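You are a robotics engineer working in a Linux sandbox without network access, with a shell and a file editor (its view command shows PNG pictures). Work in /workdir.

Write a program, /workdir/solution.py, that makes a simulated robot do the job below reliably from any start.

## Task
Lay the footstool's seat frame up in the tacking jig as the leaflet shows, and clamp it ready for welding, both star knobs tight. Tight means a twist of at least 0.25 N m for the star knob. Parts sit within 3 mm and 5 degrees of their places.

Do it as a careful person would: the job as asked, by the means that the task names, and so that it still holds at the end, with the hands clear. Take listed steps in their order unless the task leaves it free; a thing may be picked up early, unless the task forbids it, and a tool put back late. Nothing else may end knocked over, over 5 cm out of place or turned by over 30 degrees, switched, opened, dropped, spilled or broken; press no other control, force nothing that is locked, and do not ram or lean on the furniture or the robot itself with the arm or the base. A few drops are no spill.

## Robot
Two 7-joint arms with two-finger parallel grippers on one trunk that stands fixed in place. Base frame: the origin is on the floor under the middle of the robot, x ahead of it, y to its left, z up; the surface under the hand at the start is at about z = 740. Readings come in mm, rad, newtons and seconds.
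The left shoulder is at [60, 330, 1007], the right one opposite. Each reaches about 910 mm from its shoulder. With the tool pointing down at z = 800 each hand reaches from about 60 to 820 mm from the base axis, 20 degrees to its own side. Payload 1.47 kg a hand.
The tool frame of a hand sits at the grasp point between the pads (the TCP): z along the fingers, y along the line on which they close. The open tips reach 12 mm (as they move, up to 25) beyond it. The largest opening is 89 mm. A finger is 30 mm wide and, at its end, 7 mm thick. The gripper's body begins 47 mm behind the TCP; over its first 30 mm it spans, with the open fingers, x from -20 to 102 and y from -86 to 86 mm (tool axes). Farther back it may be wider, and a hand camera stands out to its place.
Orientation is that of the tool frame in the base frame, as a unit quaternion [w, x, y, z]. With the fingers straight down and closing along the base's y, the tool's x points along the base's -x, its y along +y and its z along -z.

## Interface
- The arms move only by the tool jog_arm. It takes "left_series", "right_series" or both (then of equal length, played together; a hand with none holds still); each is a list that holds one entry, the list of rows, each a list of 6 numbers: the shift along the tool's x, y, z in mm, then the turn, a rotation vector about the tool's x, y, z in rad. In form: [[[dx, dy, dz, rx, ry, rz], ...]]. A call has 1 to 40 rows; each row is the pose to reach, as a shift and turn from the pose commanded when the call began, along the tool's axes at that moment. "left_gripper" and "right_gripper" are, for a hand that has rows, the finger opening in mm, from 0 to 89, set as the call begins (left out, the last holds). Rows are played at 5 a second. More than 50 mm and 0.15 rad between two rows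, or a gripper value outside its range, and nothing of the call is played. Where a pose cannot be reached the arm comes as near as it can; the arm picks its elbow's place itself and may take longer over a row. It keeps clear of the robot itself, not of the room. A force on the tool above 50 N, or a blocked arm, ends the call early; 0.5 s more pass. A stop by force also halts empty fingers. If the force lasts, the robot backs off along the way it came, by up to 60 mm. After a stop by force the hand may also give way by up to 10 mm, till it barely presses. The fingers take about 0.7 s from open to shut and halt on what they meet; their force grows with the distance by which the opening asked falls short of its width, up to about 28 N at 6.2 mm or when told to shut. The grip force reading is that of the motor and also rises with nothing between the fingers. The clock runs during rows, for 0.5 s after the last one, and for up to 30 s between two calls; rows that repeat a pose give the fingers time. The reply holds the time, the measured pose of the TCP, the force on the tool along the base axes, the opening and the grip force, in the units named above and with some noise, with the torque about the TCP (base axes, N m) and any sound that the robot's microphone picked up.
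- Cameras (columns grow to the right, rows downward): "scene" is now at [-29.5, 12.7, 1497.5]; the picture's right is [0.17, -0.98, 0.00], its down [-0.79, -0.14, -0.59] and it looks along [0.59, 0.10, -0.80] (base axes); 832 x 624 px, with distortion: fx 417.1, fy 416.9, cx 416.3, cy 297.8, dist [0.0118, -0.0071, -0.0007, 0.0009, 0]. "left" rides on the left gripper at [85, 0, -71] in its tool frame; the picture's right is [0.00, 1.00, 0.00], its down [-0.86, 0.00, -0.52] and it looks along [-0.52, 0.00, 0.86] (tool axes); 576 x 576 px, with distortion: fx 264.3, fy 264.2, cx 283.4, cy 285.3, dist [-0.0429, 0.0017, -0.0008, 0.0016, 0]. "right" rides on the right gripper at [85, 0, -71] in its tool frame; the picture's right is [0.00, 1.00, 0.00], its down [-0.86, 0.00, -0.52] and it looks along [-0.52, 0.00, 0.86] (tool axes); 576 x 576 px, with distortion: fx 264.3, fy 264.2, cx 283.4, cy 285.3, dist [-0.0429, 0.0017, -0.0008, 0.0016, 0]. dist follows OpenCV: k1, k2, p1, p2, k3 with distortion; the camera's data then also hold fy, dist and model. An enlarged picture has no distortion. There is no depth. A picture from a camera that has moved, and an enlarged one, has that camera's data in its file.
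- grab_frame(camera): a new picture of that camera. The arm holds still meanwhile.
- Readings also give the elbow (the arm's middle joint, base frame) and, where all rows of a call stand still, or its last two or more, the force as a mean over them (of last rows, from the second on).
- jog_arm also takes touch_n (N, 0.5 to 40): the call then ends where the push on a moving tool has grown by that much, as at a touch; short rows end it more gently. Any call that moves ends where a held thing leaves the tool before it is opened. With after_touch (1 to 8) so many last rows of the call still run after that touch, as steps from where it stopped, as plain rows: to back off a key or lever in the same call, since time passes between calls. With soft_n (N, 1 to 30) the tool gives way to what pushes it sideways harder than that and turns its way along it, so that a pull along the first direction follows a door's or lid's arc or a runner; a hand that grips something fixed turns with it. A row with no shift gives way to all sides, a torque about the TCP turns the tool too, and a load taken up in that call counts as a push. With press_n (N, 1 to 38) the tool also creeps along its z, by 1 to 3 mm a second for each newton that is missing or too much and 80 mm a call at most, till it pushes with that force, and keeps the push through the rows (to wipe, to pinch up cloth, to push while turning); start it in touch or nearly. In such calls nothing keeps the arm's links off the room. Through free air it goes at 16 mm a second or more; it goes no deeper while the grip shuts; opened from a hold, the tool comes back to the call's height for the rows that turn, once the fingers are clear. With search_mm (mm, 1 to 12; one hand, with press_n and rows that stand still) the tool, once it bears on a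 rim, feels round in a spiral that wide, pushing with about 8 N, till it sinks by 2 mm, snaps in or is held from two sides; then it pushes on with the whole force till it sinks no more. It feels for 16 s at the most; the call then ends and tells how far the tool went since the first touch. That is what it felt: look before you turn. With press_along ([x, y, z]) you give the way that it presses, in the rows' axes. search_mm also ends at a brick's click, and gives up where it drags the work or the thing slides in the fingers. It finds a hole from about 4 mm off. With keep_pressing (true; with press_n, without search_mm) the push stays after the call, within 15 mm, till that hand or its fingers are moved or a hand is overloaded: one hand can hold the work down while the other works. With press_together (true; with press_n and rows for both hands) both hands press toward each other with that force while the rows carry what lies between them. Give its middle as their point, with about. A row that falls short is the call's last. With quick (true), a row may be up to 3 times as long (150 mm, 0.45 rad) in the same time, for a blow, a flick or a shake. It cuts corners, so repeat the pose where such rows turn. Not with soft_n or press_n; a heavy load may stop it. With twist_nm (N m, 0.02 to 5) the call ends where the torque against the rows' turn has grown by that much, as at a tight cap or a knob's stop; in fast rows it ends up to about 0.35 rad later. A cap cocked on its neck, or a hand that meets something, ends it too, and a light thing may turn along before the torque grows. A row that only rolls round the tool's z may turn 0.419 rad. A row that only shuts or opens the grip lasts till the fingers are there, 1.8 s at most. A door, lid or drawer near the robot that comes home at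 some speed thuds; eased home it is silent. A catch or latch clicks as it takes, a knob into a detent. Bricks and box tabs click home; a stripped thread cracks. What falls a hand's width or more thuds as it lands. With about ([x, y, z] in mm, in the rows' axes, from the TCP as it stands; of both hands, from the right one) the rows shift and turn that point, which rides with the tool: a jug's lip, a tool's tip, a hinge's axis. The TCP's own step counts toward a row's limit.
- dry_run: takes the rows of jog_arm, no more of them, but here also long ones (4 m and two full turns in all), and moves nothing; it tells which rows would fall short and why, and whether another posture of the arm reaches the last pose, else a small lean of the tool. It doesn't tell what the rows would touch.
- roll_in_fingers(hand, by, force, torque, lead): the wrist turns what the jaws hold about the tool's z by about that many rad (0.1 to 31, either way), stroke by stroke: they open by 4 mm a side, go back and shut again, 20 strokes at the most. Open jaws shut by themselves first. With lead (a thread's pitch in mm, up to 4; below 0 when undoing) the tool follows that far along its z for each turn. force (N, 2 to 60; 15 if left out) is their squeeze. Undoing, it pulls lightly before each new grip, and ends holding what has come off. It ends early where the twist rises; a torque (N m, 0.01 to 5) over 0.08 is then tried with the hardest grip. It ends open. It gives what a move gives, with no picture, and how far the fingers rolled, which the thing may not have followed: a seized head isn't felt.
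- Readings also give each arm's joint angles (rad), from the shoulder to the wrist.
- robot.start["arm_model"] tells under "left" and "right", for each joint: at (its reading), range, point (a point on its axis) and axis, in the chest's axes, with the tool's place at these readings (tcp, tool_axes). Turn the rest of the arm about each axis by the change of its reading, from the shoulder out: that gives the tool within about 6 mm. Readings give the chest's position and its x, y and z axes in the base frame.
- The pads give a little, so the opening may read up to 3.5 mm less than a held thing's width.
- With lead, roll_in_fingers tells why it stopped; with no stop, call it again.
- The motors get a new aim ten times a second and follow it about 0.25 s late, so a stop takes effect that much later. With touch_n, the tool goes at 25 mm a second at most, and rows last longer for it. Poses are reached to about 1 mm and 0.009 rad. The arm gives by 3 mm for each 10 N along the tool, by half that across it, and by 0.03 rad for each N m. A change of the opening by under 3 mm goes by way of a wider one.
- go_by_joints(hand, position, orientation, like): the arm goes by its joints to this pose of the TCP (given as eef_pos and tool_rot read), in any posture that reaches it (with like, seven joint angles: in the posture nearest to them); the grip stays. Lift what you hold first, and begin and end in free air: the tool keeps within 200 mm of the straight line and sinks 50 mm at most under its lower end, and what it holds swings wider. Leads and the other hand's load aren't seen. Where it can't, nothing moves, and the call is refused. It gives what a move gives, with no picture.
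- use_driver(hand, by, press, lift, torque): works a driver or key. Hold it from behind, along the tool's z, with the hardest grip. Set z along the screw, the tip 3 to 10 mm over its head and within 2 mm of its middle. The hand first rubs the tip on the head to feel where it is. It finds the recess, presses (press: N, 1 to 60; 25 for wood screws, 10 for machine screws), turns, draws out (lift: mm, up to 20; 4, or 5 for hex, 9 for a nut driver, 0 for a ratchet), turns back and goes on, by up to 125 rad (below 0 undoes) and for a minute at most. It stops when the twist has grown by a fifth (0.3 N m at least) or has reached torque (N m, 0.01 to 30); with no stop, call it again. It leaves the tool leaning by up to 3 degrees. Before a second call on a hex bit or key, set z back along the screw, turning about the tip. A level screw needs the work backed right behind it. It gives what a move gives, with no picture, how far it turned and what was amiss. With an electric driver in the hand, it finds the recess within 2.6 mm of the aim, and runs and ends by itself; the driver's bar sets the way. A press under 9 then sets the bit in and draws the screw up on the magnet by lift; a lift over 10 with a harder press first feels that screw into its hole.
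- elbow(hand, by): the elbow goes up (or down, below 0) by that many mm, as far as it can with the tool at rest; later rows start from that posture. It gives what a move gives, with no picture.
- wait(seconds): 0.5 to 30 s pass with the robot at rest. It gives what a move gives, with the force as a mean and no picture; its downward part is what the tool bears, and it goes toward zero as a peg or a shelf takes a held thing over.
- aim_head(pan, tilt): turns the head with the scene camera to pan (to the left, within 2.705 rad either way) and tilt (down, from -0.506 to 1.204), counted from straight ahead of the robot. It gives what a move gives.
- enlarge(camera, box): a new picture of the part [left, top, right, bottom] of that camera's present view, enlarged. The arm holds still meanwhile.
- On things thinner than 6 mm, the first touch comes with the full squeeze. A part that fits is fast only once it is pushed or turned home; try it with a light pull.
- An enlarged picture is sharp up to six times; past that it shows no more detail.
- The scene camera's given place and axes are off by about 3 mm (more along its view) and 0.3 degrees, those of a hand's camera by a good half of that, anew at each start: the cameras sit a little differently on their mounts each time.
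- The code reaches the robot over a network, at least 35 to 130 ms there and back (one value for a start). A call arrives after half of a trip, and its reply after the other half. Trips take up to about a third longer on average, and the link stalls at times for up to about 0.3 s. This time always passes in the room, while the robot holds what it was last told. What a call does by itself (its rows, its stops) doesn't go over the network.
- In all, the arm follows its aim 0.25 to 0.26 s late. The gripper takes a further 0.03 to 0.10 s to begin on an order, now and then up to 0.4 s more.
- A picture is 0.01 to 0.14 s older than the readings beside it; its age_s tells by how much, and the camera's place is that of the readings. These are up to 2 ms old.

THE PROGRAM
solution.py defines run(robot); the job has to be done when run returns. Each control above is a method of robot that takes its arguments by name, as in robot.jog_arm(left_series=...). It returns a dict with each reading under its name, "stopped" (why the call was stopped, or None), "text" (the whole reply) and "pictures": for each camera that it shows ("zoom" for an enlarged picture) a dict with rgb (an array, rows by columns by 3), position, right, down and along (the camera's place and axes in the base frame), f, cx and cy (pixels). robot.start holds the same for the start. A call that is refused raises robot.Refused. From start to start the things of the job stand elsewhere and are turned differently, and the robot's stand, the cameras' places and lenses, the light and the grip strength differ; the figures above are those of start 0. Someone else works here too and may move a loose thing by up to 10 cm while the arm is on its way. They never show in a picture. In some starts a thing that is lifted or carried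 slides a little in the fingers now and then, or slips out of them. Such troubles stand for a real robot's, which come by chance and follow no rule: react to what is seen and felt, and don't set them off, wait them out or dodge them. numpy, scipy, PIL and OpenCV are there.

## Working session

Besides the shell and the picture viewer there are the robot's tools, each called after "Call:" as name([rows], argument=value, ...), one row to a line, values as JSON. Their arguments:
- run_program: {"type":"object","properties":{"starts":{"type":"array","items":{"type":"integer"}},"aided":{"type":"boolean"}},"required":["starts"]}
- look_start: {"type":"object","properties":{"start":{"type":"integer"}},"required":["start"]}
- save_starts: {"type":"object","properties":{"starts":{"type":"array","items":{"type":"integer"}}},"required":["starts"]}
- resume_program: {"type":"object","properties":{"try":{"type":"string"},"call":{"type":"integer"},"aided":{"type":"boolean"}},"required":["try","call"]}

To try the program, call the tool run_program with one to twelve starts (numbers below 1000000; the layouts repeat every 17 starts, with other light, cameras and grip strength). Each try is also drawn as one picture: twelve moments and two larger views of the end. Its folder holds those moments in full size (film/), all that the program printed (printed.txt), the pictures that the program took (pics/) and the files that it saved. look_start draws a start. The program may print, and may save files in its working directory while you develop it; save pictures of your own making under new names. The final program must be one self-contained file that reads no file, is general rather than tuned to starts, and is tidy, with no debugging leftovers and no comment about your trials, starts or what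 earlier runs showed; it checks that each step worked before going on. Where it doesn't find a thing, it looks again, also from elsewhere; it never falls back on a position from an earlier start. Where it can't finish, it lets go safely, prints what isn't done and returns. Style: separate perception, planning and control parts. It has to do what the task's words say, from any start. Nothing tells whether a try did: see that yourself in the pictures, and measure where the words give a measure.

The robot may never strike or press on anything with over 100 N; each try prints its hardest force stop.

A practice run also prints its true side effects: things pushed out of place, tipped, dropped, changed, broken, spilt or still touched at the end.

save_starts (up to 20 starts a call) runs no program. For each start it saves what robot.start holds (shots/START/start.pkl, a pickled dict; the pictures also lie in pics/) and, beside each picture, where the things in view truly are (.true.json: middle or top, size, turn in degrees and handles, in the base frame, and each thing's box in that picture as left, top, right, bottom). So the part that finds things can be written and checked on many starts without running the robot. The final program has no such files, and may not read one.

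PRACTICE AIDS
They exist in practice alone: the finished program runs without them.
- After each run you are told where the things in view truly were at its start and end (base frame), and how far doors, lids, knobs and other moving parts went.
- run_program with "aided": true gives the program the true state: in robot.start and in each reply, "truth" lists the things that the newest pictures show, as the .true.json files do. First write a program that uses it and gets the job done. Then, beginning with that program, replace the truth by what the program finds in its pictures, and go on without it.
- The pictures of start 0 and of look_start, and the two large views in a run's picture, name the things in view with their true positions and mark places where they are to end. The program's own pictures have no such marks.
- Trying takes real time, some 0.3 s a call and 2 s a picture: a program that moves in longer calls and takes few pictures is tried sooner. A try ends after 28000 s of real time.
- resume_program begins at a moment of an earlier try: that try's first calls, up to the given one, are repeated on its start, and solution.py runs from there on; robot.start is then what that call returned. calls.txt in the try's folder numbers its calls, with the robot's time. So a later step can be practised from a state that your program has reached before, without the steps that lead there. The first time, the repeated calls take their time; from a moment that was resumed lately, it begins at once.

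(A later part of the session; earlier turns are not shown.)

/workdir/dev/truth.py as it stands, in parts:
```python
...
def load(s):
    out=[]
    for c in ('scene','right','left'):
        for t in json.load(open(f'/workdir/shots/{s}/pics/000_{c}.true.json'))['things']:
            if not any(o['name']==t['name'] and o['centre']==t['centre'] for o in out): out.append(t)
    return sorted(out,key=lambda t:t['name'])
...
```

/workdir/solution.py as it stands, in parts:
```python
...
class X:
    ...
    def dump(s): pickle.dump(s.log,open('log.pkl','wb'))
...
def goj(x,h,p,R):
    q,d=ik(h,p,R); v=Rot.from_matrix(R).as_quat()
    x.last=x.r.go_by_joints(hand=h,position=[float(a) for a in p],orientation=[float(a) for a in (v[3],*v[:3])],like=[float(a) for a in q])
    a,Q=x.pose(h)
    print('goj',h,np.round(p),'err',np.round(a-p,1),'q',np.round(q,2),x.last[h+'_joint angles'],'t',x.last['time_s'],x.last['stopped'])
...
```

View /workdir/dev/m.png

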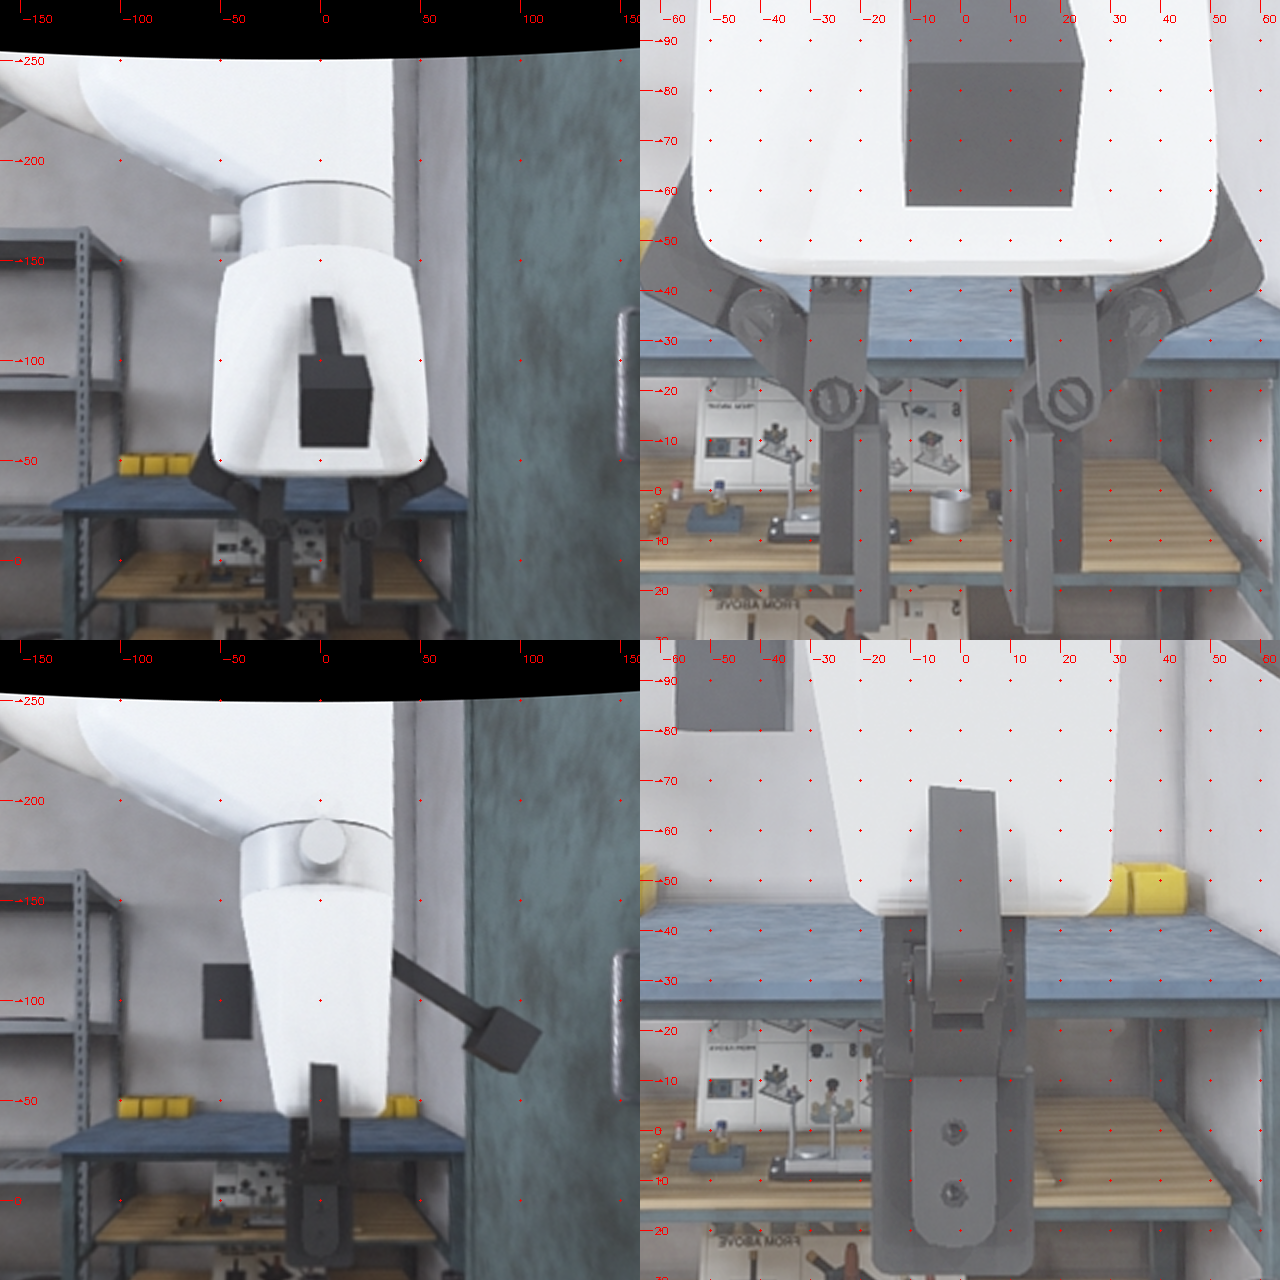

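```bash
cd /workdir; mkdir -p dev/src
cat > dev/src/00_head.py <<'E'
"""Lay the footstool's seat frame up in the tacking jig and clamp it.

The leaflet's order is kept: stop pins, long tubes, short tubes, thin tubes,
leg sockets, clamp bars, star knobs.  The file has five parts: models (shapes
of the parts, the jig and the robot), perception, planning, control and the job.
Lengths are in mm, angles in rad; a pose is a 4 x 4 matrix in the base frame.
"""
import itertools
from dataclasses import dataclass

import cv2
import numpy as np
from scipy.optimize import least_squares, linear_sum_assignment
from scipy.spatial.transform import Rotation

# =============================================================================
# Geometry
# =============================================================================

X, Y, Z = np.eye(3)


def unit(v):
    return v / np.maximum(np.linalg.norm(v, axis=-1, keepdims=True), 1e-9)


def wrap(angle):
    return (angle + np.pi) % (2 * np.pi) - np.pi


def shift(vector):
    """The pose (or stack of poses) that shifts by a vector."""
    vector = np.asarray(vector, float)
    pose = np.tile(np.eye(4), vector.shape[:-1] + (1, 1))
    pose[..., :3, 3] = vector
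    return pose


def turn(vector):
    """The pose (or stack of poses) that turns by a rotation vector."""
    vector = np.asarray(vector, float)
    pose = np.tile(np.eye(4), vector.shape[:-1] + (1, 1))
    matrices = Rotation.from_rotvec(vector.reshape(-1, 3)).as_matrix()
    pose[..., :3, :3] = matrices.reshape(vector.shape[:-1] + (3, 3))
    return pose


def spin(axis, angles):
    """Turns about one axis by one angle or by many."""
    return turn(np.multiply.outer(angles, axis))


def inverse(pose):
    return np.linalg.inv(pose)


def carry(pose, points):
    """Points given in the frame of a pose (or of each of a stack), in the outer frame."""
    moved = np.asarray(points, float) @ np.swapaxes(pose[..., :3, :3], -1, -2)
    return moved + (pose[..., None, :3, 3] if pose.ndim > 2 else pose[:3, 3])


def rotation_vector(pose):
    return Rotation.from_matrix(pose[..., :3, :3]).as_rotvec()


def heading(vector):
    return np.arctan2(vector[..., 1], vector[..., 0])


def angle_between(a, b):
    return np.arccos(np.clip(np.sum(unit(a) * unit(b), axis=-1), -1, 1))


def box_corners(low, high):
    return np.array(list(itertools.product(*zip(low, high))), float)


def circle(radius, z=0.0, count=24):
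    angles = np.linspace(0, 2 * np.pi, count, endpoint=False)
    return np.c_[radius * np.cos(angles), radius * np.sin(angles), np.full(count, z)]


def lathe(*profile, count=24):
    """The corners of a solid of revolution, from (radius, height) pairs."""
    return np.vstack([circle(radius, z, count) for radius, z in profile])


def mirrored(x, y):
    return [(sx * x, sy * y) for sx in (-1, 1) for sy in (-1, 1)]

E
cat > dev/src/10_models.py <<'E'

# =============================================================================
# Models
# =============================================================================
# The jig's frame lies in the middle of the plate's top, with y along its long side.

BENCH_Z = 740.0
BOARD_THICKNESS = 10.0
PLATE = np.array([115.0, 160.0, 16.0])      # half depth, half length, thickness
HOLES = np.array([(x, y, 0.0) for x, y in mirrored(97.5, 110)])
RING_RADIUS = 9.4
PEGS = mirrored(57, 107)
STUDS = [(0, -78), (0, 78)]
STUD_TOP = 46.0
STOP_HEIGHT = 10.0
STOPS = [(sorted((sx * x0, sx * x1)), sorted((sy * y0, sy * y1)))
         for x0, x1, y0, y1 in [(44, 60, 8, 16), (44, 60, 29, 37), (44, 60, 53, 61),
                                (57.5, 69.5, 62, 86), (68, 92, 140.5, 152.5),
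                                (26, 44, 140.5, 152.5), (26, 40, 109, 119.5)]
         for sx, sy in mirrored(1, 1)]


def jig_solids():
    """The jig as convex solids, each given by its corners."""
    solids = [box_corners(-PLATE, PLATE * (1, 1, 0))]
    solids += [box_corners((xs[0], ys[0], 0), (xs[1], ys[1], STOP_HEIGHT)) for xs, ys in STOPS]
    solids += [lathe((10.4, 0), (10.4, 12), (7.5, 17)) + (x, y, 0) for x, y in PEGS]
    solids += [lathe((4, 0), (4, STUD_TOP), count=12) + (x, y, 0) for x, y in STUDS]
    return solids


# The robot.  A tool pose with no lean and no yaw has its camera toward +x.
SIDES = {"left": 1, "right": -1}
SHOULDERS = {side: np.array([60.0, 330.0 * sign, 1007.0]) for side, sign in SIDES.items()}
DOWNWARD = np.diag([1.0, -1.0, -1.0, 1.0])
HAND_CAMERA = shift((85, 0, -71)) @ turn(-0.5434 * Y) @ turn(np.pi / 2 * Z)
MAX_OPENING = 89.0
PAD_HALF_WIDTH = 16.0


def tip_reach(opening):
    """How far the fingertips stand beyond the TCP; they swing on links."""
    return -28.4 + np.sqrt(53.6 ** 2 - (opening / 2 - 9.5) ** 2)


def finger_solids(opening):
    """Pad, bracket and links of both fingers as convex solids in the tool frame."""
    inner, tip = opening / 2, tip_reach(opening)

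    def slab(half_width, *outline):
        return np.array([(x, inner + y, tip + z) for x in (-half_width, half_width)
                         for y, z in outline], float)

    finger = [slab(PAD_HALF_WIDTH, (0, 0), (6.5, 0), (6.5, -41), (0, -41)),
              slab(8.5, (6, -6), (12.5, -7), (12.5, -45), (6, -45)),
              slab(14, (2, -40), (15, -40), (15, -72), (2, -72)),
              slab(9, (12, -44), (28, -56), (49, -68), (44, -85), (12, -72))]
    return finger + [solid * (1, -1, 1) for solid in finger]


HAND_SOLIDS = [
    np.vstack([box_corners((-21, -53, -46), (32, 53, -46)),
               box_corners((-38, -53, -150), (38, 53, -150))]),     # body
    lathe((55, -150), (55, -290), count=12),                        # flange and wrist
    box_corners((-58, -30, -122), (-30, 30, -82)),                  # box on its back
    np.array([(x, y, z) for y in (-14, 14)
              for x, z in ((73, -78), (95, -65), (111, -86), (87, -101))], float),   # camera
    np.array([(x, y, z) for y in (-7, 7)
              for x, z in ((30, -135), (30, -120), (85, -88), (85, -102))], float)]  # its stalk

E
cat > dev/src/20_views.py <<'E'

# =============================================================================
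# Perception: cameras and calibration
# =============================================================================

def given_camera_pose(picture):
    pose = shift(picture["position"])
    axes = np.column_stack([picture["right"], picture["down"], picture["along"]])
    pose[:3, :3] = Rotation.from_matrix(axes).as_matrix()
    return pose


class Camera:
    """What has been learnt about one camera: the errors of its given pose, and its colour cast."""

    def __init__(self):
        self.base_error = np.zeros(6)       # shift and turn along the base axes
        self.mount_error = np.zeros(6)      # shift and turn along its own axes
        self.gains = np.ones(3, np.float32)

    def true_pose(self, given):
        pose = turn(-self.base_error[3:]) @ given
        pose[:3, 3] = given[:3, 3] - self.base_error[:3]
        return pose @ shift(self.mount_error[:3]) @ turn(self.mount_error[3:])


class View:
    """An undistorted picture with its camera, and the robot's solids that may hide things."""

    def __init__(self, picture, camera, tool=None, blockers=()):
        self.rgb = np.asarray(picture["rgb"])
        self.focal = float(picture["f"])
        self.centre = np.array([picture["cx"], picture["cy"]], float)
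        self.given = given_camera_pose(picture)
        self.camera = camera
        self.tool = tool
        self.blockers = list(blockers)
        self.size = np.array(self.rgb.shape[1::-1])
        self.refresh()

    def refresh(self):
        """Take up the camera's calibration as it now stands."""
        self.pose = self.camera.true_pose(self.given)
        self.eye = self.pose[:3, 3]
        self._cache = {}

    def project(self, points):
        local = (np.asarray(points, float) - self.eye) @ self.pose[:3, :3]
        return local[..., :2] / np.maximum(local[..., 2:], 1.0) * self.focal + self.centre

    def on_plane(self, pixels, z):
        flat = (np.asarray(pixels, float) - self.centre) / self.focal
        rays = np.concatenate([flat, np.ones_like(flat[..., :1])], -1) @ self.pose[:3, :3].T
        return self.eye + rays * (z - self.eye[2]) / np.minimum(rays[..., 2:], -1e-3)

    def pixels_per_mm(self, point):
        return self.focal / max((point - self.eye) @ self.pose[:3, 2], 1.0)

    def cached(self, name, make):
        if name not in self._cache:
            self._cache[name] = make()
        return self._cache[name]

    @property
    def colour(self):
        """The picture with the camera's colour cast taken out."""
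        return self.cached("colour", lambda: self.rgb.astype(np.float32) * self.camera.gains)

    @property
    def free(self):
        """1 where the robot is not in the way."""
        return self.cached("free", lambda: 1 - self.silhouette(self.blockers, 2))

    def silhouette(self, solids, margin=0):
        """The pixels that convex solids cover, widened by a margin in pixels."""
        mask = np.zeros(self.rgb.shape[:2], np.uint8)
        for corners in solids:
            depth = (corners - self.eye) @ self.pose[:3, 2]
            if depth.max() > 10 and (depth.min() > 10 or len(corners := self._clip(corners, depth))):
                outline = cv2.convexHull(np.clip(self.project(corners), -3e4, 3e4).astype(np.float32))
                cv2.fillConvexPoly(mask, np.round(outline * 8).astype(np.int32), 1, shift=3)
        return grow(mask, margin)

    @staticmethod
    def _clip(corners, depth, near=10.0):
        """Cut off what lies behind the lens."""
        ahead, behind = corners[depth > near], corners[depth <= near]
        a, b = depth[depth > near][:, None, None], depth[depth <= near][None, :, None]
        cuts = ahead[:, None] + (behind[None] - ahead[:, None]) * (a - near) / (a - b)
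        return np.vstack([ahead, cuts.reshape(-1, 3)])

    def sample(self, image, points, outside=0):
        """An image's values where a 2-D grid of points appears."""
        return sample(image, self.project(points), outside)


def sample(image, pixels, outside=0):
    pixels = np.clip(pixels, -1e4, 1e4).astype(np.float32)
    return cv2.remap(image, pixels[..., 0], pixels[..., 1], cv2.INTER_LINEAR,
                     borderMode=cv2.BORDER_CONSTANT, borderValue=(outside,) * 4)


def disc(radius):
    span = np.arange(-int(radius), int(radius) + 1)
    return (np.hypot(*np.meshgrid(span, span)) <= radius + 0.3).astype(np.uint8)


def grow(image, radius):
    return cv2.dilate(image, disc(radius)) if radius >= 1 else image


class Grid:
    """A level raster; rows run along the base's x and columns along its y."""

    def __init__(self, low, high, step):
        self.low, self.step = np.array(low[:2], float), step
        self.shape = tuple(np.ceil((np.array(high[:2]) - self.low) / step).astype(int) + 1)

    def points(self, z):
        cells = np.moveaxis(np.indices(self.shape), 0, -1)
        return np.dstack([self.low + cells * self.step, np.broadcast_to(z, self.shape)])

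    def cells(self, points):
        return (np.asarray(points)[..., :2] - self.low) / self.step

    def place(self, cell):
        return self.low + np.asarray(cell) * self.step

    def footprint(self, corners):
        """The cells under a convex solid."""
        mask = np.zeros(self.shape, np.uint8)
        outline = cv2.convexHull(self.cells(corners)[:, ::-1].astype(np.float32))
        return cv2.fillConvexPoly(mask, np.round(outline * 8).astype(np.int32), 1, shift=3)


def ramp(values, low, high):
    return np.clip((values - low) / (high - low), 0, 1).astype(np.float32)


def tints(colour):
    """Warmth (red against blue) and greenness of each pixel, whatever its brightness."""
    red, green, blue = np.moveaxis(np.log(colour + 8), -1, 0)
    return red - blue, green - (red + blue) / 2


def find_jig(view):
    """The jig's pose to a few mm, from its pattern of yellow stops on grey; or None."""
    plate_z = BENCH_Z + BOARD_THICKNESS + PLATE[2]
    grid = Grid((150, -600), (1050, 600), 3.0)
    colour = view.sample(view.colour, grid.points(plate_z + STOP_HEIGHT / 2))
    warmth = tints(colour)[0]
    yellow = ramp(warmth, 0.3, 0.8)
    grey = ramp(-np.abs(warmth), -0.35, -0.2) * ramp(colour.mean(-1), 35, 60)
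    patch = Grid((-210, -210), (210, 210), grid.step)
    plate, *stops = jig_solids()[:1 + len(STOPS)]
    best = (0.0, None)
    for yaw in np.radians(np.arange(-90, 90, 3)):
        turned = turn(yaw * Z)
        on_stops = sum(patch.footprint(carry(turned, stop)) for stop in stops).clip(0, 1)
        between = patch.footprint(carry(turned, plate)) * (1 - grow(on_stops, 2))
        score = (mean_under(yellow, on_stops) - mean_under(yellow, between)) \
            * mean_under(grey, between)
        cell = np.unravel_index(score.argmax(), score.shape)
        if score[cell] > best[0]:
            best = (score[cell], shift((*grid.place(cell), plate_z)) @ turned)
    return best[1] if best[0] > 0.25 else None


def mean_under(image, stencil):
    """The image's mean under a stencil, for every place of the stencil's middle."""
    kernel = stencil.astype(np.float32) / max(stencil.sum(), 1)
    return cv2.filter2D(image, -1, kernel, borderType=cv2.BORDER_CONSTANT)


def find_ring(view, near):
    """The pixel at the middle of the blue ring round a hole that lies near a point; or None."""
    grid = Grid(near - 24, near + 24, 0.2)
    points = grid.points(near[2])
    blueness = cv2.GaussianBlur(-tints(view.sample(view.colour, points))[0], (0, 0), 1.5)
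    plain, blue = np.median(blueness), np.percentile(blueness, 96)
    if blue - plain < 0.3:
        return None
    mask = (blueness > (plain + blue) / 2) & (view.sample(view.free, points) > 0)
    outlines = cv2.findContours(mask.astype(np.uint8), cv2.RETR_EXTERNAL, cv2.CHAIN_APPROX_NONE)[0]
    if not outlines:
        return None
    rim = grid.place(max(outlines, key=len)[:, 0, ::-1]) - near[:2]
    middle = np.linalg.lstsq(np.c_[2 * rim, np.ones(len(rim))], (rim ** 2).sum(1), rcond=None)[0][:2]
    radii = np.linalg.norm(rim - middle, axis=1)
    if radii.std() > 0.3 or abs(radii.mean() - RING_RADIUS) > 1.0:
        return None
    return view.project(near + (*middle, 0))


def balance_colours(camera, views, jig):
    """Set a camera's gains so that the bare middle of the steel plate comes out grey."""
    patch = carry(jig, Grid((-20, -50), (20, 50), 2.0).points(0.0))
    seen = [view.sample(view.rgb, patch)[view.sample(view.free, patch) > 0] for view in views]
    grey = np.median(np.vstack(seen), axis=0)
    camera.gains = (grey.mean() / grey).astype(np.float32)


def fit_base_error(camera, views):
    """Find the part of a hand camera's error that stays put in the base frame as the hand turns."""
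    def misfit(x):
        camera.base_error = x[:6]
        mount = HAND_CAMERA @ shift(x[6:9]) @ turn(x[9:])
        gaps = np.array([inverse(view.tool @ mount) @ camera.true_pose(view.given) for view in views])
        return np.r_[gaps[:, :3, 3].ravel() / 0.15, rotation_vector(gaps).ravel() / 0.0008,
                     x / np.tile(np.repeat((2.0, 0.004), 3), 2)]

    camera.base_error = least_squares(misfit, np.zeros(12), x_scale="jac").x[:6]


def calibrate(views, jig):
    """Fit the jig's pose and the cameras' mounts to the rings that the views show.

    Returns the jig's pose and the misfit in mm; None for a camera that saw too few rings.
    """
    cameras = list({id(view.camera): view.camera for view in views}.values())
    sightings = [(view, hole, pixel) for view in views for hole in HOLES
                 if (pixel := find_ring(view, carry(jig, hole))) is not None]
    if any(sum(view.camera is camera for view, _, _ in sightings) < 3 for camera in cameras):
        return None
    spread = np.concatenate([np.repeat((2.0, 0.004), 3) * (1 if any(
        view.camera is camera and view.tool is not None for view in views) else 2)
        for camera in cameras])

    def apply(x):
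        for camera, error in zip(cameras, x[4:].reshape(-1, 6)):
            camera.mount_error = error
        for view in views:
            view.refresh()
        return shift(x[:3]) @ jig @ turn(x[3] * Z)

    def misfit(x):
        pose = apply(x)
        errors = [(view.project(carry(pose, hole)) - pixel) / view.pixels_per_mm(carry(pose, hole))
                  for view, hole, pixel in sightings]
        return np.r_[np.ravel(errors) / 0.2, x[4:] / spread, x[2] / 1.0]

    fit = least_squares(misfit, np.zeros(4 + len(spread)), x_scale="jac", loss="soft_l1", f_scale=2)
    return apply(fit.x), 0.2 * np.std(fit.fun[:2 * len(sightings)])

E
cat > dev/src/40_kin.py <<'E'

# =============================================================================
# Planning: the arms' reach
# =============================================================================

UPPER_ARM, FOREARM = np.hypot(52.5, 293.0), np.hypot(77.5, 342.5)
FOREARM_BEND = np.arctan2(77.5, 342.5)
UPPER_ARM_BEND = np.arctan2(52.5, 293.0)
WRIST_OFFSET, WRIST_TO_TCP = 76.0, 246.8


def solve_arm(side, tools):
    """Joint angles with the elbow up for a stack of tool poses, and the wrists' distances."""
    axis = tools[:, :3, 2]
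    flange = tools[:, :3, 3] - WRIST_TO_TCP * axis - SHOULDERS[side]
    forward = unit(flange)
    for _ in range(10):
        wrist = flange - WRIST_OFFSET * unit(forward - axis * np.sum(forward * axis, -1, keepdims=True))
        distance = np.linalg.norm(wrist, axis=-1)
        span = np.clip(distance, 100, UPPER_ARM + FOREARM - 1e-6)
        pan, rise = heading(wrist), np.arcsin(wrist[:, 2] / distance)
        lower = rise - FOREARM_BEND - np.arccos(
            (FOREARM ** 2 + span ** 2 - UPPER_ARM ** 2) / (2 * FOREARM * span))
        forward = np.c_[np.cos(pan) * np.cos(lower), np.sin(pan) * np.cos(lower), np.sin(lower)]
    upper = rise + UPPER_ARM_BEND + np.arccos(
        (UPPER_ARM ** 2 + span ** 2 - FOREARM ** 2) / (2 * UPPER_ARM * span))
    across = np.c_[-np.sin(pan), np.cos(pan), np.zeros_like(pan)]
    forearm = np.stack([np.cross(across, forward), across, forward], axis=1)
    hand = forearm @ tools[:, :3, :3] * (-1, -1, 1)
    flip = -SIDES[side]
    joints = np.c_[flip * pan, np.pi / 2 - upper, np.zeros_like(pan), upper - lower,
                   flip * np.arctan2(hand[:, 1, 2], hand[:, 0, 2]),
                   np.arccos(np.clip(hand[:, 2, 2], -1, 1)),
                   flip * np.arctan2(hand[:, 2, 1], -hand[:, 2, 0])]
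    return joints, distance


def strain(side, tools):
    """How awkward each tool pose is for an arm: 0 when easy, infinite when out of reach."""
    joints, distance = solve_arm(side, tools.reshape(-1, 4, 4))
    zones = ((distance, 605, 641), (-distance, -270, -200), (joints[:, 3], 2.75, 3.05),
             (np.abs(joints[:, 4]), 1.6, 2.5), (-joints[:, 5], -0.55, -0.28),
             (joints[:, 5], 2.3, 2.7), (np.abs(joints[:, 6]), 2.0, 2.8), (joints[:, 0], 1.2, 1.6))
    cost = np.zeros(len(joints))
    for value, easy, limit in zones:
        excess = np.maximum(value - easy, 0) / (limit - easy)
        cost += np.where(excess > 1, np.inf, excess ** 2)
    return cost.reshape(tools.shape[:-2])


def lean_and_yaw(side, tool):
    """Split a tool's orientation into a lean from the vertical and a yaw that the wrist can wind to."""
    axis = tool[:3, 2]
    lean = unit(np.cross(-Z, axis)) * angle_between(-Z, axis)
    outward = heading(tool[:3, 3] - WRIST_TO_TCP * axis - SHOULDERS[side])
    return lean, outward + wrap(heading((turn(-lean) @ tool)[:3, 0]) - outward)


def glide(side, start, end, step):
    """Tool poses from start (left out) to end, no more than a step apart, easing in and out."""
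    (lean0, yaw0), (lean1, yaw1) = lean_and_yaw(side, start), lean_and_yaw(side, end)
    travel = end[:3, 3] - start[:3, 3]
    turning = np.linalg.norm(lean1 - lean0) + abs(yaw1 - yaw0)
    count = max(1, int(np.ceil(max(np.linalg.norm(travel) / step, turning / 0.14))))
    speeds = np.ones(count) if count < 3 else np.r_[0.5, np.ones(count - 1), 0.5]
    share = np.cumsum(speeds)[:, None] / speeds.sum()
    return shift(start[:3, 3] + share * travel) @ turn(lean0 + share * (lean1 - lean0)) \
        @ spin(Z, yaw0 + share[:, 0] * (yaw1 - yaw0)) @ DOWNWARD


def viewing_poses(target, yaws, tilts, distances, raises=(0.25,)):
    """Tool poses whose camera sees a target at some distance, a little above the picture's middle."""
    yaw, tilt, distance, up = np.array(list(itertools.product(yaws, tilts, distances, raises))).T
    sight = np.c_[np.zeros_like(up), -np.sin(up), np.cos(up)] * distance[:, None]
    tools = spin(Z, yaw) @ DOWNWARD @ spin(Y, tilt)
    tools[:, :3, 3] = target - (tools @ HAND_CAMERA @ shift(sight))[:, :3, 3]
    return tools


def overview_pose(side, target, yaw, tilt, distance):
    """A reachable pose, high over the bench, that comes near the wished view of a target; or None."""
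    yaws, tilts = yaw + np.linspace(-0.6, 0.6, 7), tilt + np.linspace(-0.45, 0.6, 8)
    tools = viewing_poses(target, yaws, tilts, [distance], (0.1, 0.2, 0.3))
    wish = np.array([abs(a - yaw) + abs(b - tilt) + abs(c - 0.2) for a, b, c in
                     itertools.product(yaws, tilts, (0.1, 0.2, 0.3))])
    cost = wish + 0.5 * strain(side, tools) + np.where(tools[:, 2, 3] < BENCH_Z + 170, np.inf, 0)
    return tools[cost.argmin()] if np.isfinite(cost.min()) else None


def parking_pose(side):
    """Off to the side, where the arm hides nothing on the bench from the head."""
    return shift((250, 620 * SIDES[side], 1020)) @ turn(0.5 * SIDES[side] * Z) @ DOWNWARD

E
cat > dev/src/60_control.py <<'E'

# =============================================================================
# Control
# =============================================================================

class Trouble(Exception):
    """A step did not go as planned."""


class Arm:
    """One arm: keeps track of its commanded pose and plays paths given in the base frame."""

    def __init__(self, rig, side):
        self.rig, self.side = rig, side
        self.aim = self.pose

    def reading(self, name):
        return self.rig.readings[f"{self.side}_{name}"]

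    @property
    def pose(self):
        w, x, y, z = self.reading("tool_rot")
        return shift(self.reading("eef_pos")) @ turn(Rotation.from_quat((x, y, z, w)).as_rotvec())

    @property
    def opening(self):
        return self.reading("gripper_width")

    @property
    def force(self):
        return np.array(self.reading("contact_force"))

    def rows(self, path):
        steps = inverse(self.aim) @ np.asarray(path)
        return np.c_[steps[:, :3, 3], rotation_vector(steps)]

    def play(self, path, grip=None, **options):
        """Go through tool poses; returns why the arm stopped early, or None."""
        path = list(path)
        while path:
            rows = self.rows(path[:40])
            too_far = np.flatnonzero(np.linalg.norm(rows[:, 3:], axis=1) > 2.8)
            count = too_far[0] if len(too_far) else len(rows)
            order = {f"{self.side}_series": [rows[:count].tolist()], **options}
            if grip is not None:
                order[f"{self.side}_gripper"] = float(grip)
            reply = self.rig.call("jog_arm", **order)
            if reply["stopped"] or any("out of reach" in key for key in reply):
                self.aim = self.pose
                return reply["stopped"] or "out of reach"
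            self.aim, path = path[count - 1], path[count:]
        return None

    def route(self, *stations, step=45.0):
        """A path from the present aim through stations, with a short rest at each."""
        path, here = [], self.aim
        for station in stations:
            path += [*glide(self.side, here, station, step), station]
            here = station
        return path

    def travel(self, *stations, grip=None, step=45.0):
        """Move through free air."""
        stopped = self.play(self.route(*stations, step=step), grip)
        if stopped:
            raise Trouble(f"the {self.side} arm was stopped: {stopped}")

    def take_posture(self, tool):
        """Go to a pose by the joints, into the posture with the elbow up."""
        x, y, z, w = Rotation.from_matrix(tool[:3, :3]).as_quat().tolist()
        self.rig.call("go_by_joints", hand=self.side, position=tool[:3, 3].tolist(),
                      orientation=[w, x, y, z], like=solve_arm(self.side, tool[None])[0][0].tolist())
        self.aim = tool if np.linalg.norm((self.pose - tool)[:3, 3]) < 2 else self.pose

    def solids(self):
        """Convex solids round the whole arm as it stands."""
        model = self.rig.robot.start["arm_model"][self.side]
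        pose, joints = shift(self.rig.readings["chest position"]), []
        for point, axis, angle, zero in zip(model["point"], model["axis"],
                                            self.reading("joint angles"), model["at"]):
            joints.append(carry(pose, point))
            pose = pose @ shift(point) @ turn(unit(np.array(axis)) * (angle - zero)) \
                @ shift(-np.array(point))
        ball = lathe((45, -66), (80, -25), (80, 25), (45, 66), count=10)
        links = [np.vstack([ball + a, ball + b]) for a, b in zip(joints, joints[1:6])]
        return links + [carry(self.pose, solid) for solid in HAND_SOLIDS + finger_solids(self.opening)]


class Rig:
    """The robot: its latest readings, its two arms and its three cameras."""

    def __init__(self, robot):
        self.robot = robot
        self.readings = dict(robot.start)
        self.arms = {side: Arm(self, side) for side in SIDES}
        self.cameras = {name: Camera() for name in ("scene", *SIDES)}
        self.lenses = {name: View(picture, self.cameras[name])
                       for name, picture in robot.start["pictures"].items()}

    def call(self, control, **order):
        try:
            reply = getattr(self.robot, control)(**order)
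        except self.robot.Refused as refusal:
            raise Trouble(f"{control} was refused: {refusal}") from None
        self.readings.update(reply)
        return reply

    def look(self, name, points=None):
        """An enlarged view of some points from one camera; without points, a wide one."""
        lens = self.lenses[name]
        if name in self.arms:
            lens.given = self.arms[name].pose @ HAND_CAMERA
        lens.refresh()
        low, high = np.zeros(2), lens.size.astype(float)
        if points is not None:
            pixels = np.clip(lens.project(points), 0, lens.size)
            low, high = pixels.min(0), pixels.max(0)
        elif name in self.arms:
            low, high = lens.size * (0.08, 0), lens.size * (0.92, 0.84)
        size = lens.size * np.clip(((high - low) / lens.size).max(), 1 / 6, 1)
        corner = np.clip((low + high - size) / 2, 0, lens.size - size)
        box = np.r_[corner, corner + size].round().astype(int).tolist()
        picture = self.call("enlarge", camera=name, box=box)["pictures"]["zoom"]
        blockers = []
        for side, arm in self.arms.items():
            solids = arm.solids()
            if side == name:
                solids = [carry(arm.pose, solid)
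                          for solid in HAND_SOLIDS[:1] + finger_solids(arm.opening)]
            blockers += solids
        return View(picture, self.cameras[name], self.arms[name].pose if name in self.arms else None,
                    blockers)

E
cat > dev/build.sh <<'E'
#!/bin/bash
cd /workdir; cat dev/src/*.py "$@" > solution.py; python3 -m py_compile solution.py
E
chmod +x dev/build.sh
cat > dev/collect.py <<'E'

import pickle, time
def run(robot):
    t0=time.time()
    rig = Rig(robot)
    for side, arm in rig.arms.items():
        arm.take_posture(parking_pose(side))
    first = rig.look("scene")
    jig = find_jig(first)
    print(np.round(jig[:3,3]),np.round(heading(jig[:3,0]),3))
    plate = carry(jig, box_corners(-PLATE*(1.05,.95,0), PLATE*(1.05,.95,0)))
    close={'scene':[rig.look('scene',plate)]}; wide=[]
    for s in (-1,1):
        wide.append(rig.look('scene',carry(jig,box_corners((-270,-40*s,-26),(300,570*s,0)))))
    for side, arm in rig.arms.items():
        s=SIDES[side]; close[side]=[]
        def go(target,yaw,tilt,d):
            tool=overview_pose(side,carry(jig,target),yaw,tilt,d)
            if tool is None: print('no pose',side,target,yaw); return False
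            arm.travel(tool); return True
        for target,yaw,tilt in (((-60,400*s,-20),0,0.35),((60,380*s,-20),1.3*s,0.1),((60,330*s,-20),-1.5*s,0.15)):
            if go(target,yaw,tilt,400): wide.append(rig.look(side))
        for k,(yaw,tilt) in enumerate(((-2.4*s,0.0),(-1.3*s,0.55),(-0.3*s,0.1),(0,0.6),(1.3*s,0.05))):
            if go((0,0,0),yaw,tilt,320):
                close[side].append(rig.look(side,plate))
                if k in (0,2): wide.append(rig.look(side))
        arm.travel(parking_pose(side))
    for n,vs in close.items():
        balance_colours(rig.cameras[n],vs,jig)
        if n!='scene': fit_base_error(rig.cameras[n],vs+[v for v in wide if v.camera is rig.cameras[n]])
    allv=sum(close.values(),[])
    for v in allv: v.refresh()
    j2,err=calibrate(allv,jig)
    print('jig',np.round(j2[:3,3],2),np.round(heading(j2[:3,0]),4),round(err,2),'real s',round(time.time()-t0))
    pk=lambda v:dict(name=[n for n,c in rig.cameras.items() if c is v.camera][0],rgb=v.rgb,f=v.focal,cx=v.centre[0],cy=v.centre[1],position=v.given[:3,3],right=v.given[:3,0],down=v.given[:3,1],along=v.given[:3,2],tool=v.tool,blockers=v.blockers)
    pickle.dump(dict(first=pk(first),close=[pk(v) for v in allv],wide=[pk(v) for v in wide],jig=j2,cams={n:vars(c) for n,c in rig.cameras.items()}),open('survey.pkl','wb'))
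E
dev/build.sh dev/collect.py; cat > dev/t5.py <<'E'
import sys; sys.path.insert(0,'/workdir')
from solution import *
np.set_printoptions(precision=3,suppress=True,linewidth=200)
print(HAND_CAMERA)
for s in range(17):
    d=pickle.load(open(f'shots/{s}/start.pkl','rb')); j=find_jig(View(d['pictures']['scene'],Camera())); print(s,None if j is None else (j[:2,3],round(heading(j[:3,0]),2)),end='; ')
T=shift((500,0,800))@turn(1.5*Z)@DOWNWARD@turn(.4*Y)@turn(.1*X)
print(solve_arm('left',T[None]),solve_arm('right',T[None]),strain('left',parking_pose('left')))
E
python3 dev/t5.py; df -h /workdir | tail -1
```

```text
[[  0.     -0.856  -0.517  85.   ]
 [  1.      0.      0.      0.   ]
 [  0.     -0.517   0.856 -71.   ]
 [  0.      0.      0.      1.   ]]
0 (array([594.,  87.]), np.float64(0.0)); 1 (array([594.,  99.]), np.float64(0.0)); 2 (array([591.,  33.]), np.float64(0.0)); 3 (array([591., -57.]), np.float64(0.0)); 4 (array([441.,  -6.]), np.float64(0.0)); 5 (array([636.,  -6.]), np.float64(0.0)); 6 (array([597., -12.]), np.float64(0.0)); 7 (array([636.,  90.]), np.float64(0.0)); 8 (array([639.,  87.]), np.float64(0.0)); 9 (array([ 690., -111.]), np.float64(0.0)); 10 (array([687.,  -6.]), np.float64(0.0)); 11 (array([642., -12.]), np.float64(0.0)); 12 (array([693., -57.]), np.float64(0.0)); 13 (array([699., -57.]), np.float64(0.0)); 14 (array([594.,  -9.]), np.float64(0.0)); 15 (array([540.,  30.]), np.float64(0.0)); 16 (array([540.,  93.]), np.float64(0.0)); (array([[ 0.742,  0.721,  0.   ,  1.482, -0.254,  1.282,  2.378]]), array([556.824])) (array([[ 0.545,  0.438,  0.   ,  2.026,  0.679,  0.638, -1.52 ]]), array([447.502])) 0.0
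/dev/vda        252G  1.6G   80G   2% /
```

```bash
cd /workdir && ls dev dev/src runs && wc -l dev/src/*.py dev/collect.py
```

```text
dev:
ba.py
ba14.pkl
ba2.py
ba3.py
base.py
build.sh
carve.py
collect.py
jig.png
kin0.py
leaf.png
m.png
mont.py
scenes0.png
scenes12.png
scenes6.png
src
t1.py
t2.py
t3.py
t4.py
t5.py
truth.py
vis.py

dev/src:
00_head.py
10_models.py
20_views.py
40_kin.py
60_control.py

runs:
002_start9
003_start8
004_start14
005_start14
006_start8
   91 dev/src/00_head.py
   70 dev/src/10_models.py
  244 dev/src/20_views.py
   93 dev/src/40_kin.py
  133 dev/src/60_control.py
   36 dev/collect.py
  667 total
```

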